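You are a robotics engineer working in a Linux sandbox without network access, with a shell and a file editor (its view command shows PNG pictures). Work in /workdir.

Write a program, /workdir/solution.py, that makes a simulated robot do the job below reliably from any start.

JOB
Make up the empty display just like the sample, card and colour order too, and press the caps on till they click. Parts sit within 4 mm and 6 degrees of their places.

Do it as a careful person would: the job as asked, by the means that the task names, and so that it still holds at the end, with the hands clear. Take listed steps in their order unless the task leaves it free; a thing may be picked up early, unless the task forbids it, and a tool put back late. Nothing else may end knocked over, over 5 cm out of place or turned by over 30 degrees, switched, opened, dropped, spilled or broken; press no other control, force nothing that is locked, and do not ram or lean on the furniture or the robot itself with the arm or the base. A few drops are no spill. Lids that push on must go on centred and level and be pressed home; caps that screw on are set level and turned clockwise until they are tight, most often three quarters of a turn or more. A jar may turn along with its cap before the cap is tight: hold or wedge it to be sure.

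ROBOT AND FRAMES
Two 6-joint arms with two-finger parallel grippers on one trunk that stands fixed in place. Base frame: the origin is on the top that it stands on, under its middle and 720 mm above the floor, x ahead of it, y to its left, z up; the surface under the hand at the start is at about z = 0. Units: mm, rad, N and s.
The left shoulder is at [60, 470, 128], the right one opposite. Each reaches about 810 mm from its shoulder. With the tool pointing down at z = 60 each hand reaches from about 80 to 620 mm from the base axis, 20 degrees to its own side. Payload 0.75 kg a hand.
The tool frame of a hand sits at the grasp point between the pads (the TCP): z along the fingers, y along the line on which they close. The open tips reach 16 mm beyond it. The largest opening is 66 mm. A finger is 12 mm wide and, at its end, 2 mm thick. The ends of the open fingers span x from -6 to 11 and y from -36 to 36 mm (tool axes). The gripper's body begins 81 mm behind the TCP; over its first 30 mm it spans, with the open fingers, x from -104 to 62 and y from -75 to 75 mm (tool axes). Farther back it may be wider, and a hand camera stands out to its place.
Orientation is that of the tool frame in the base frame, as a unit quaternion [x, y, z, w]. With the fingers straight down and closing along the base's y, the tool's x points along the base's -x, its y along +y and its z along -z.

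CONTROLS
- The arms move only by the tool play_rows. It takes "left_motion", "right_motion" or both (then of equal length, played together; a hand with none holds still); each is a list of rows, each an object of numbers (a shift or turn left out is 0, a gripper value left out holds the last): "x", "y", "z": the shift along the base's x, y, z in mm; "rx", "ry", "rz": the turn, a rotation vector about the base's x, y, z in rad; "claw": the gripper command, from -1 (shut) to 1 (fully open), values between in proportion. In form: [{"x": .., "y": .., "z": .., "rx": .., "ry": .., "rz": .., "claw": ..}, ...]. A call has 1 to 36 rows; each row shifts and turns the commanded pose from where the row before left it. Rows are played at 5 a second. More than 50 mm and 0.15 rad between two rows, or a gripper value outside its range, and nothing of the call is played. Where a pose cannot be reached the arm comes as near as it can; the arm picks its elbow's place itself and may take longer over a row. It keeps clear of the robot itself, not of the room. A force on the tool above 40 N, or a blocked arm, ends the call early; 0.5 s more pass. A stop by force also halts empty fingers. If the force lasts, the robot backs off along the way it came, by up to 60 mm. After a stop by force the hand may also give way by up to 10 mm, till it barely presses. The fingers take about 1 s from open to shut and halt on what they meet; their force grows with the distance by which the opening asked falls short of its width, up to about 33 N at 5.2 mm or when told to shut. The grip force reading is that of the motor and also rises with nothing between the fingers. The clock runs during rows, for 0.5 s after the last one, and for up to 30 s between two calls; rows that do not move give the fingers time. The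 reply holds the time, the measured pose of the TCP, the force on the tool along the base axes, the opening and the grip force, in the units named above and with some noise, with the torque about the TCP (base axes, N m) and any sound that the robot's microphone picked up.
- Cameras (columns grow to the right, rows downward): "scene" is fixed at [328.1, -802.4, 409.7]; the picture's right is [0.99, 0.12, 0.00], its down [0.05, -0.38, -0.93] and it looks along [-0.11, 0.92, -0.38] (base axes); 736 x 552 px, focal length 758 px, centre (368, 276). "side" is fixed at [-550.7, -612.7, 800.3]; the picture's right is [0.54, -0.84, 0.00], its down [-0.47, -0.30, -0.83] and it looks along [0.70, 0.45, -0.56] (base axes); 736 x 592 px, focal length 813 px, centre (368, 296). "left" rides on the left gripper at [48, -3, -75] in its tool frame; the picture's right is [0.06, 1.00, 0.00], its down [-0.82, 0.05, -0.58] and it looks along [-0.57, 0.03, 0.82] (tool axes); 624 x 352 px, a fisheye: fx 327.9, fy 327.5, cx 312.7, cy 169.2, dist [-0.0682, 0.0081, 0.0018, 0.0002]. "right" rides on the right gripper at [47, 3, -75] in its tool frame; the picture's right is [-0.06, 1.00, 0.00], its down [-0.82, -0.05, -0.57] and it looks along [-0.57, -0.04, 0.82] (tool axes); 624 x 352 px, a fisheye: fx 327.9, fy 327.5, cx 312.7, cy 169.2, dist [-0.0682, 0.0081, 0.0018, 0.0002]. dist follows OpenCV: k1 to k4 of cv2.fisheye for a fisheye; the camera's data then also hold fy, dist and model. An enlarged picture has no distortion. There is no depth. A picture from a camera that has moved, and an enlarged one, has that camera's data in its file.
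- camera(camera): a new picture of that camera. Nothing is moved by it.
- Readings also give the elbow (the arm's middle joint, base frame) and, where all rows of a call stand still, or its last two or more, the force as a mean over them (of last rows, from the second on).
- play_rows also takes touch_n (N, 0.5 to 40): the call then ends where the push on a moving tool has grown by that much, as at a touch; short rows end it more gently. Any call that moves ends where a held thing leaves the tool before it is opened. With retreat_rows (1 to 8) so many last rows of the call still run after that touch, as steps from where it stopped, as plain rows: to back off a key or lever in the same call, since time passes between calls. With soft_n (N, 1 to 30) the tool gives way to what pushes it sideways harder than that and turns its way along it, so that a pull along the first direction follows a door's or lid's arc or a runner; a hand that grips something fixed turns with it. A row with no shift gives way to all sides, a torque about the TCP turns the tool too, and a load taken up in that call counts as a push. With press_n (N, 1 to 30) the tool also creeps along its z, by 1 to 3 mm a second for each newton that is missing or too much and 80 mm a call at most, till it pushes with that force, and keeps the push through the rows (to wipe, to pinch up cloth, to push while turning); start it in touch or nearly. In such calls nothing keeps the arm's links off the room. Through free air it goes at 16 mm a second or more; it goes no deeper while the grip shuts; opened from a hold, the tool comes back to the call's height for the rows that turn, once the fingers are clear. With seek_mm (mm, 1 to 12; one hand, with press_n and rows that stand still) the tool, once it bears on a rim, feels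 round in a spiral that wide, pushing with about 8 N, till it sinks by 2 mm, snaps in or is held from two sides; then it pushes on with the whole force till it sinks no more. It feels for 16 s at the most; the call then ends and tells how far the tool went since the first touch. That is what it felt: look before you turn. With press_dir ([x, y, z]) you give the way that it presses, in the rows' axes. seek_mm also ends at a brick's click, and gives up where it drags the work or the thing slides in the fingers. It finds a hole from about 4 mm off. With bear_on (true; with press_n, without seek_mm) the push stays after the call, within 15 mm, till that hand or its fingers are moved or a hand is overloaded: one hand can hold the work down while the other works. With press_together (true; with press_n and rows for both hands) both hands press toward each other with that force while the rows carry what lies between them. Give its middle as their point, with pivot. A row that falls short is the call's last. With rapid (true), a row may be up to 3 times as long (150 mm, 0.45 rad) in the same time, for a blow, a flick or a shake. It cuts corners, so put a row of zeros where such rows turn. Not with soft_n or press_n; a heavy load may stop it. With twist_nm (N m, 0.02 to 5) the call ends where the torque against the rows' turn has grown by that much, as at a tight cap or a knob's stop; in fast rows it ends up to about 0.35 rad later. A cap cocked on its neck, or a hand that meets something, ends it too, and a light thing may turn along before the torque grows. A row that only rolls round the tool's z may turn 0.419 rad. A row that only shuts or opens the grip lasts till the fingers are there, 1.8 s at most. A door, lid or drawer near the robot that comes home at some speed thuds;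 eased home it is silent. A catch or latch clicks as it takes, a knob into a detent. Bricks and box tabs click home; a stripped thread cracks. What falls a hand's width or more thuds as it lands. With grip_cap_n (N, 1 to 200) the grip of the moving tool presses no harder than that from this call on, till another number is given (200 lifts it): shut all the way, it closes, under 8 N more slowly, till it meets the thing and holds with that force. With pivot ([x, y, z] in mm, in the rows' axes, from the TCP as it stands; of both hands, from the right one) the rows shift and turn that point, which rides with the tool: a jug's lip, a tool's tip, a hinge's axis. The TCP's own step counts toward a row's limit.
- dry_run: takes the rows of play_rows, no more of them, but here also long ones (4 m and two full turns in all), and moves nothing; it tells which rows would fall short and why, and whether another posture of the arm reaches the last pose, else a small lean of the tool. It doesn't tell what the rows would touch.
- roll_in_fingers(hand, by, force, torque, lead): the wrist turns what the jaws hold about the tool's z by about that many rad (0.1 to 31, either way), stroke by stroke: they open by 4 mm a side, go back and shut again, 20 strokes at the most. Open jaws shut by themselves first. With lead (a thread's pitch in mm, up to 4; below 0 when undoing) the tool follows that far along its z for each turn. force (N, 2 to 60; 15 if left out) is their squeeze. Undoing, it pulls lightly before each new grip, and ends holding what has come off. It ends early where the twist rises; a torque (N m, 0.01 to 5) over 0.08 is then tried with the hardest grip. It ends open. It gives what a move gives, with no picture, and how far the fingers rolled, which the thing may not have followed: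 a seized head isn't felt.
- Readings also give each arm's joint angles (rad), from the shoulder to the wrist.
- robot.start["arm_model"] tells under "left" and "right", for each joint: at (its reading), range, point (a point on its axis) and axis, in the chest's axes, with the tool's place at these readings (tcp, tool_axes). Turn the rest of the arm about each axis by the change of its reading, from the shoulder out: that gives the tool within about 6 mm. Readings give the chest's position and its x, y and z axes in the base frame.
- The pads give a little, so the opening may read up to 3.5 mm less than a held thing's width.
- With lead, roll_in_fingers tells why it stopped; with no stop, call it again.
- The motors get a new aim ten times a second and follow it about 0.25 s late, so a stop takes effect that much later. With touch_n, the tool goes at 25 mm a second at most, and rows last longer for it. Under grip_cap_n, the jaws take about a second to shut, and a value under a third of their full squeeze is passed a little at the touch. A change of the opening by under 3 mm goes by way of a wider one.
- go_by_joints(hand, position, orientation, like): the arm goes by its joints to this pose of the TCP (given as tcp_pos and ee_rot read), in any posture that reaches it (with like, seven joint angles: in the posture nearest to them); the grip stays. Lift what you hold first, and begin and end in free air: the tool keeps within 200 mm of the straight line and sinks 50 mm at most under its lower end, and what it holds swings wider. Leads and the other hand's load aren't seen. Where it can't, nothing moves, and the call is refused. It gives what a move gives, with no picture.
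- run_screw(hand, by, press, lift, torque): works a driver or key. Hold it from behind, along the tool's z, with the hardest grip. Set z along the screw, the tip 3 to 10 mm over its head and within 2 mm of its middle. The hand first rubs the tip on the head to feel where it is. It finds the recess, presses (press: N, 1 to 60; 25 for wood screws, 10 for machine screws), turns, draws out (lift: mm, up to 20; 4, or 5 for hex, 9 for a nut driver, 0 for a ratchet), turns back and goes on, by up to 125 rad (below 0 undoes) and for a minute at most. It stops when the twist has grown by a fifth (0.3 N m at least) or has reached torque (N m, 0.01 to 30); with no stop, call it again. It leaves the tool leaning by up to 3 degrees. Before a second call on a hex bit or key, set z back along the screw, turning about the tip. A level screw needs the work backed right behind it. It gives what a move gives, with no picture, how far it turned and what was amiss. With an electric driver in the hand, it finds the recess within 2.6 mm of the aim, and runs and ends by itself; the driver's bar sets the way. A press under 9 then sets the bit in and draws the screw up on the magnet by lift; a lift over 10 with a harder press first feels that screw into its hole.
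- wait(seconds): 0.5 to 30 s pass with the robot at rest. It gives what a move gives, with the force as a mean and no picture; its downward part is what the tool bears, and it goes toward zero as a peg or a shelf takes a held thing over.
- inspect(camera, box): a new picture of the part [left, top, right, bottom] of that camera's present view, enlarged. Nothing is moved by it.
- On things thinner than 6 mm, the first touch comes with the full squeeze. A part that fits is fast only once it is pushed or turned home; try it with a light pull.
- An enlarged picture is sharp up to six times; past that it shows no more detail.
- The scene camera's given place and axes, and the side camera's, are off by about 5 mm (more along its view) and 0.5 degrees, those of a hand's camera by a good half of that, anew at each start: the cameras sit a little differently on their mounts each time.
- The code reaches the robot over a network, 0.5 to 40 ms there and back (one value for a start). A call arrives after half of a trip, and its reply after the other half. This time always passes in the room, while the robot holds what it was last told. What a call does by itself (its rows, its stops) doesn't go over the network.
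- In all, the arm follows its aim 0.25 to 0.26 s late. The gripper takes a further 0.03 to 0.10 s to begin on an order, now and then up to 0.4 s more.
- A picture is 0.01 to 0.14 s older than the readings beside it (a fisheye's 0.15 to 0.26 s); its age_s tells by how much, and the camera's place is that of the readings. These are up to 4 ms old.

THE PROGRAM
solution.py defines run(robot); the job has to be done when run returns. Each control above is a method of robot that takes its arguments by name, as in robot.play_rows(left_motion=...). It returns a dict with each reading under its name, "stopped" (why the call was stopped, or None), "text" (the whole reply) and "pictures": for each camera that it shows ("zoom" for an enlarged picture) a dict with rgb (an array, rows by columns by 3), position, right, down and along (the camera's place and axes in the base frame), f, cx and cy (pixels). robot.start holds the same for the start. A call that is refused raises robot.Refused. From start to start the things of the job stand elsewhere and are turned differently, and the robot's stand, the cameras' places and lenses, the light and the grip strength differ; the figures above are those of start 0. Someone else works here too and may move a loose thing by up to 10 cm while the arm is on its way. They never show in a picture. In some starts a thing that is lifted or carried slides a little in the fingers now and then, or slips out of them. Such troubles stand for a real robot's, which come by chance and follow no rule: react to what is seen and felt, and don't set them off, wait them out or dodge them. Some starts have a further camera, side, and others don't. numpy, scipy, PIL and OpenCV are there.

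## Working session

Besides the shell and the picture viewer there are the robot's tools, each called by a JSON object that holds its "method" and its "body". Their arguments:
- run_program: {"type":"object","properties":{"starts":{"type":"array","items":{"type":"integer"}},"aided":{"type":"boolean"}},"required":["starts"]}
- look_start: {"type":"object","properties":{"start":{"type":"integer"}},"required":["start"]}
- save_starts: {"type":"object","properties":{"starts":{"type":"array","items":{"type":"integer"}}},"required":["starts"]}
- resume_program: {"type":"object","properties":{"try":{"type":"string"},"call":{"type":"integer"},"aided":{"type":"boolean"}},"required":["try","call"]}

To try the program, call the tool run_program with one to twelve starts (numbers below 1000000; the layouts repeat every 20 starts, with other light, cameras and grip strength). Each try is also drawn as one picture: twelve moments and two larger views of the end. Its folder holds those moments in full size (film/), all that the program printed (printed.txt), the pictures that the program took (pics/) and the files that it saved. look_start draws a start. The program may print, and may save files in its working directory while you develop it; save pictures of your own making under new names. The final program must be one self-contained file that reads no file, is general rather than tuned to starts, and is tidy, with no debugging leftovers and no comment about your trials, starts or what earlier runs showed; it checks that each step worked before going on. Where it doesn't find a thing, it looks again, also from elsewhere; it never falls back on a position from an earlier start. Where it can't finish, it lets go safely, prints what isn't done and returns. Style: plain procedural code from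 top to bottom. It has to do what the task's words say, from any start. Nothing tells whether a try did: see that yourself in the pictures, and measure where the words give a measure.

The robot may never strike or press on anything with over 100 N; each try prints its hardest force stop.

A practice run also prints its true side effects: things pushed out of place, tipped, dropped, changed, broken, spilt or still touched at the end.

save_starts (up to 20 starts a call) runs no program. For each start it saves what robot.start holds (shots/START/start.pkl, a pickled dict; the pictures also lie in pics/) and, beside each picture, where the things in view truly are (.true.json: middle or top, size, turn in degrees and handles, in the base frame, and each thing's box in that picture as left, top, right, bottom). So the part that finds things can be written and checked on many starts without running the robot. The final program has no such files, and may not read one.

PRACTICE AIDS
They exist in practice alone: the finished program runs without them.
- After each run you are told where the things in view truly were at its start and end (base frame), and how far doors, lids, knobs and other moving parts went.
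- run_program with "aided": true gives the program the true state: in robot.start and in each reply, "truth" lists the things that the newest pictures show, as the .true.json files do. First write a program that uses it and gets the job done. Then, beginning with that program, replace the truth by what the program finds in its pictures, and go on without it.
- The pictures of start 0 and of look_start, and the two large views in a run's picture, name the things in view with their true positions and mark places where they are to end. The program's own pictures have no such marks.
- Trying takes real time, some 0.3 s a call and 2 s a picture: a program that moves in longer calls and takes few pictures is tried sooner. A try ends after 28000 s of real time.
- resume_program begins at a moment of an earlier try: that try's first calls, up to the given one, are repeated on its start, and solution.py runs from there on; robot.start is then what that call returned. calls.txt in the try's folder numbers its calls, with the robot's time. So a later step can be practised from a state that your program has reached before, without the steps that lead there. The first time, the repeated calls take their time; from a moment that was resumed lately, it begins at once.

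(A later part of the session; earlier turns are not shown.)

View /workdir/runs/033_start70506/film.png

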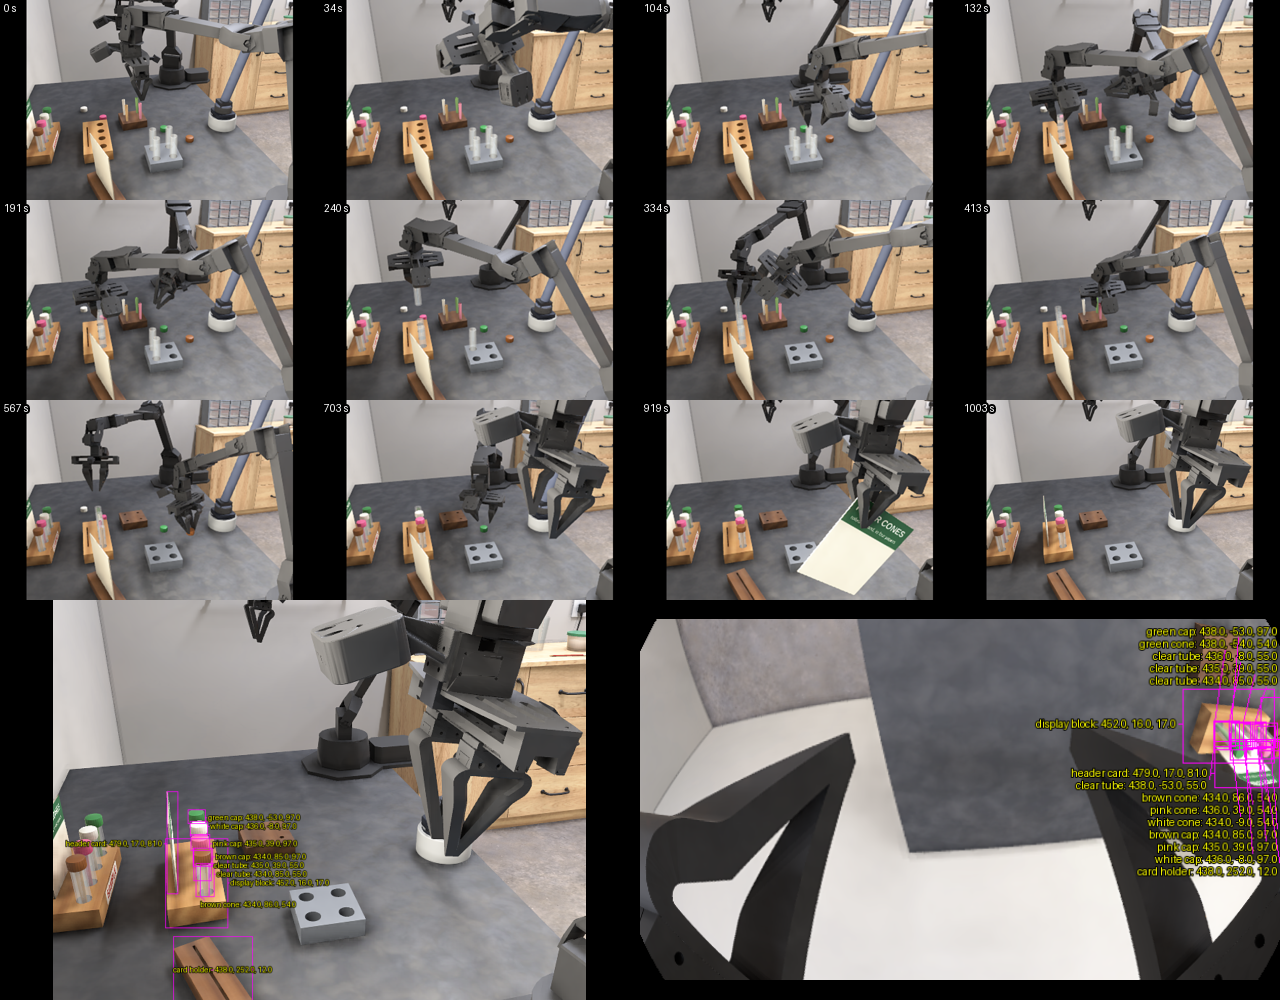

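View /workdir/runs/033_start70000/film.png

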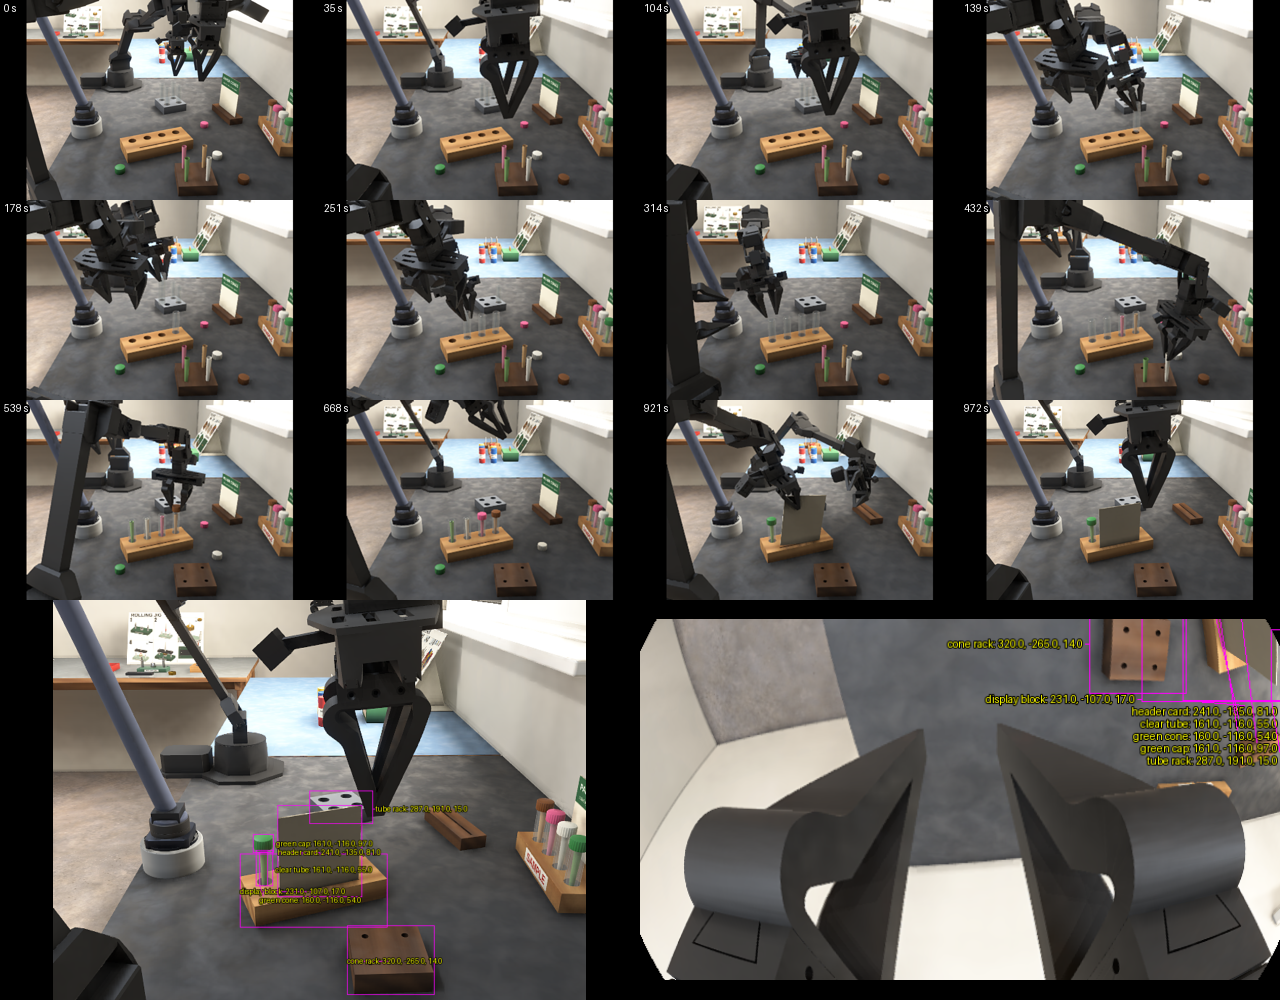

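```bash
cd /workdir && wc -l solution.py && (cmp solution.py $(find . -name 'solution_033.py' | head -1) && echo "identical to run 033's file"); python3 -c "import ast;ast.parse(open('solution.py').read());print('parses')"; grep -nE "open\(|np\.load|pickle|imread|imwrite|truth" solution.py || echo "no file access, no truth"
```

```text
1770 solution.py
identical to run 033's file
parses
no file access, no truth
```

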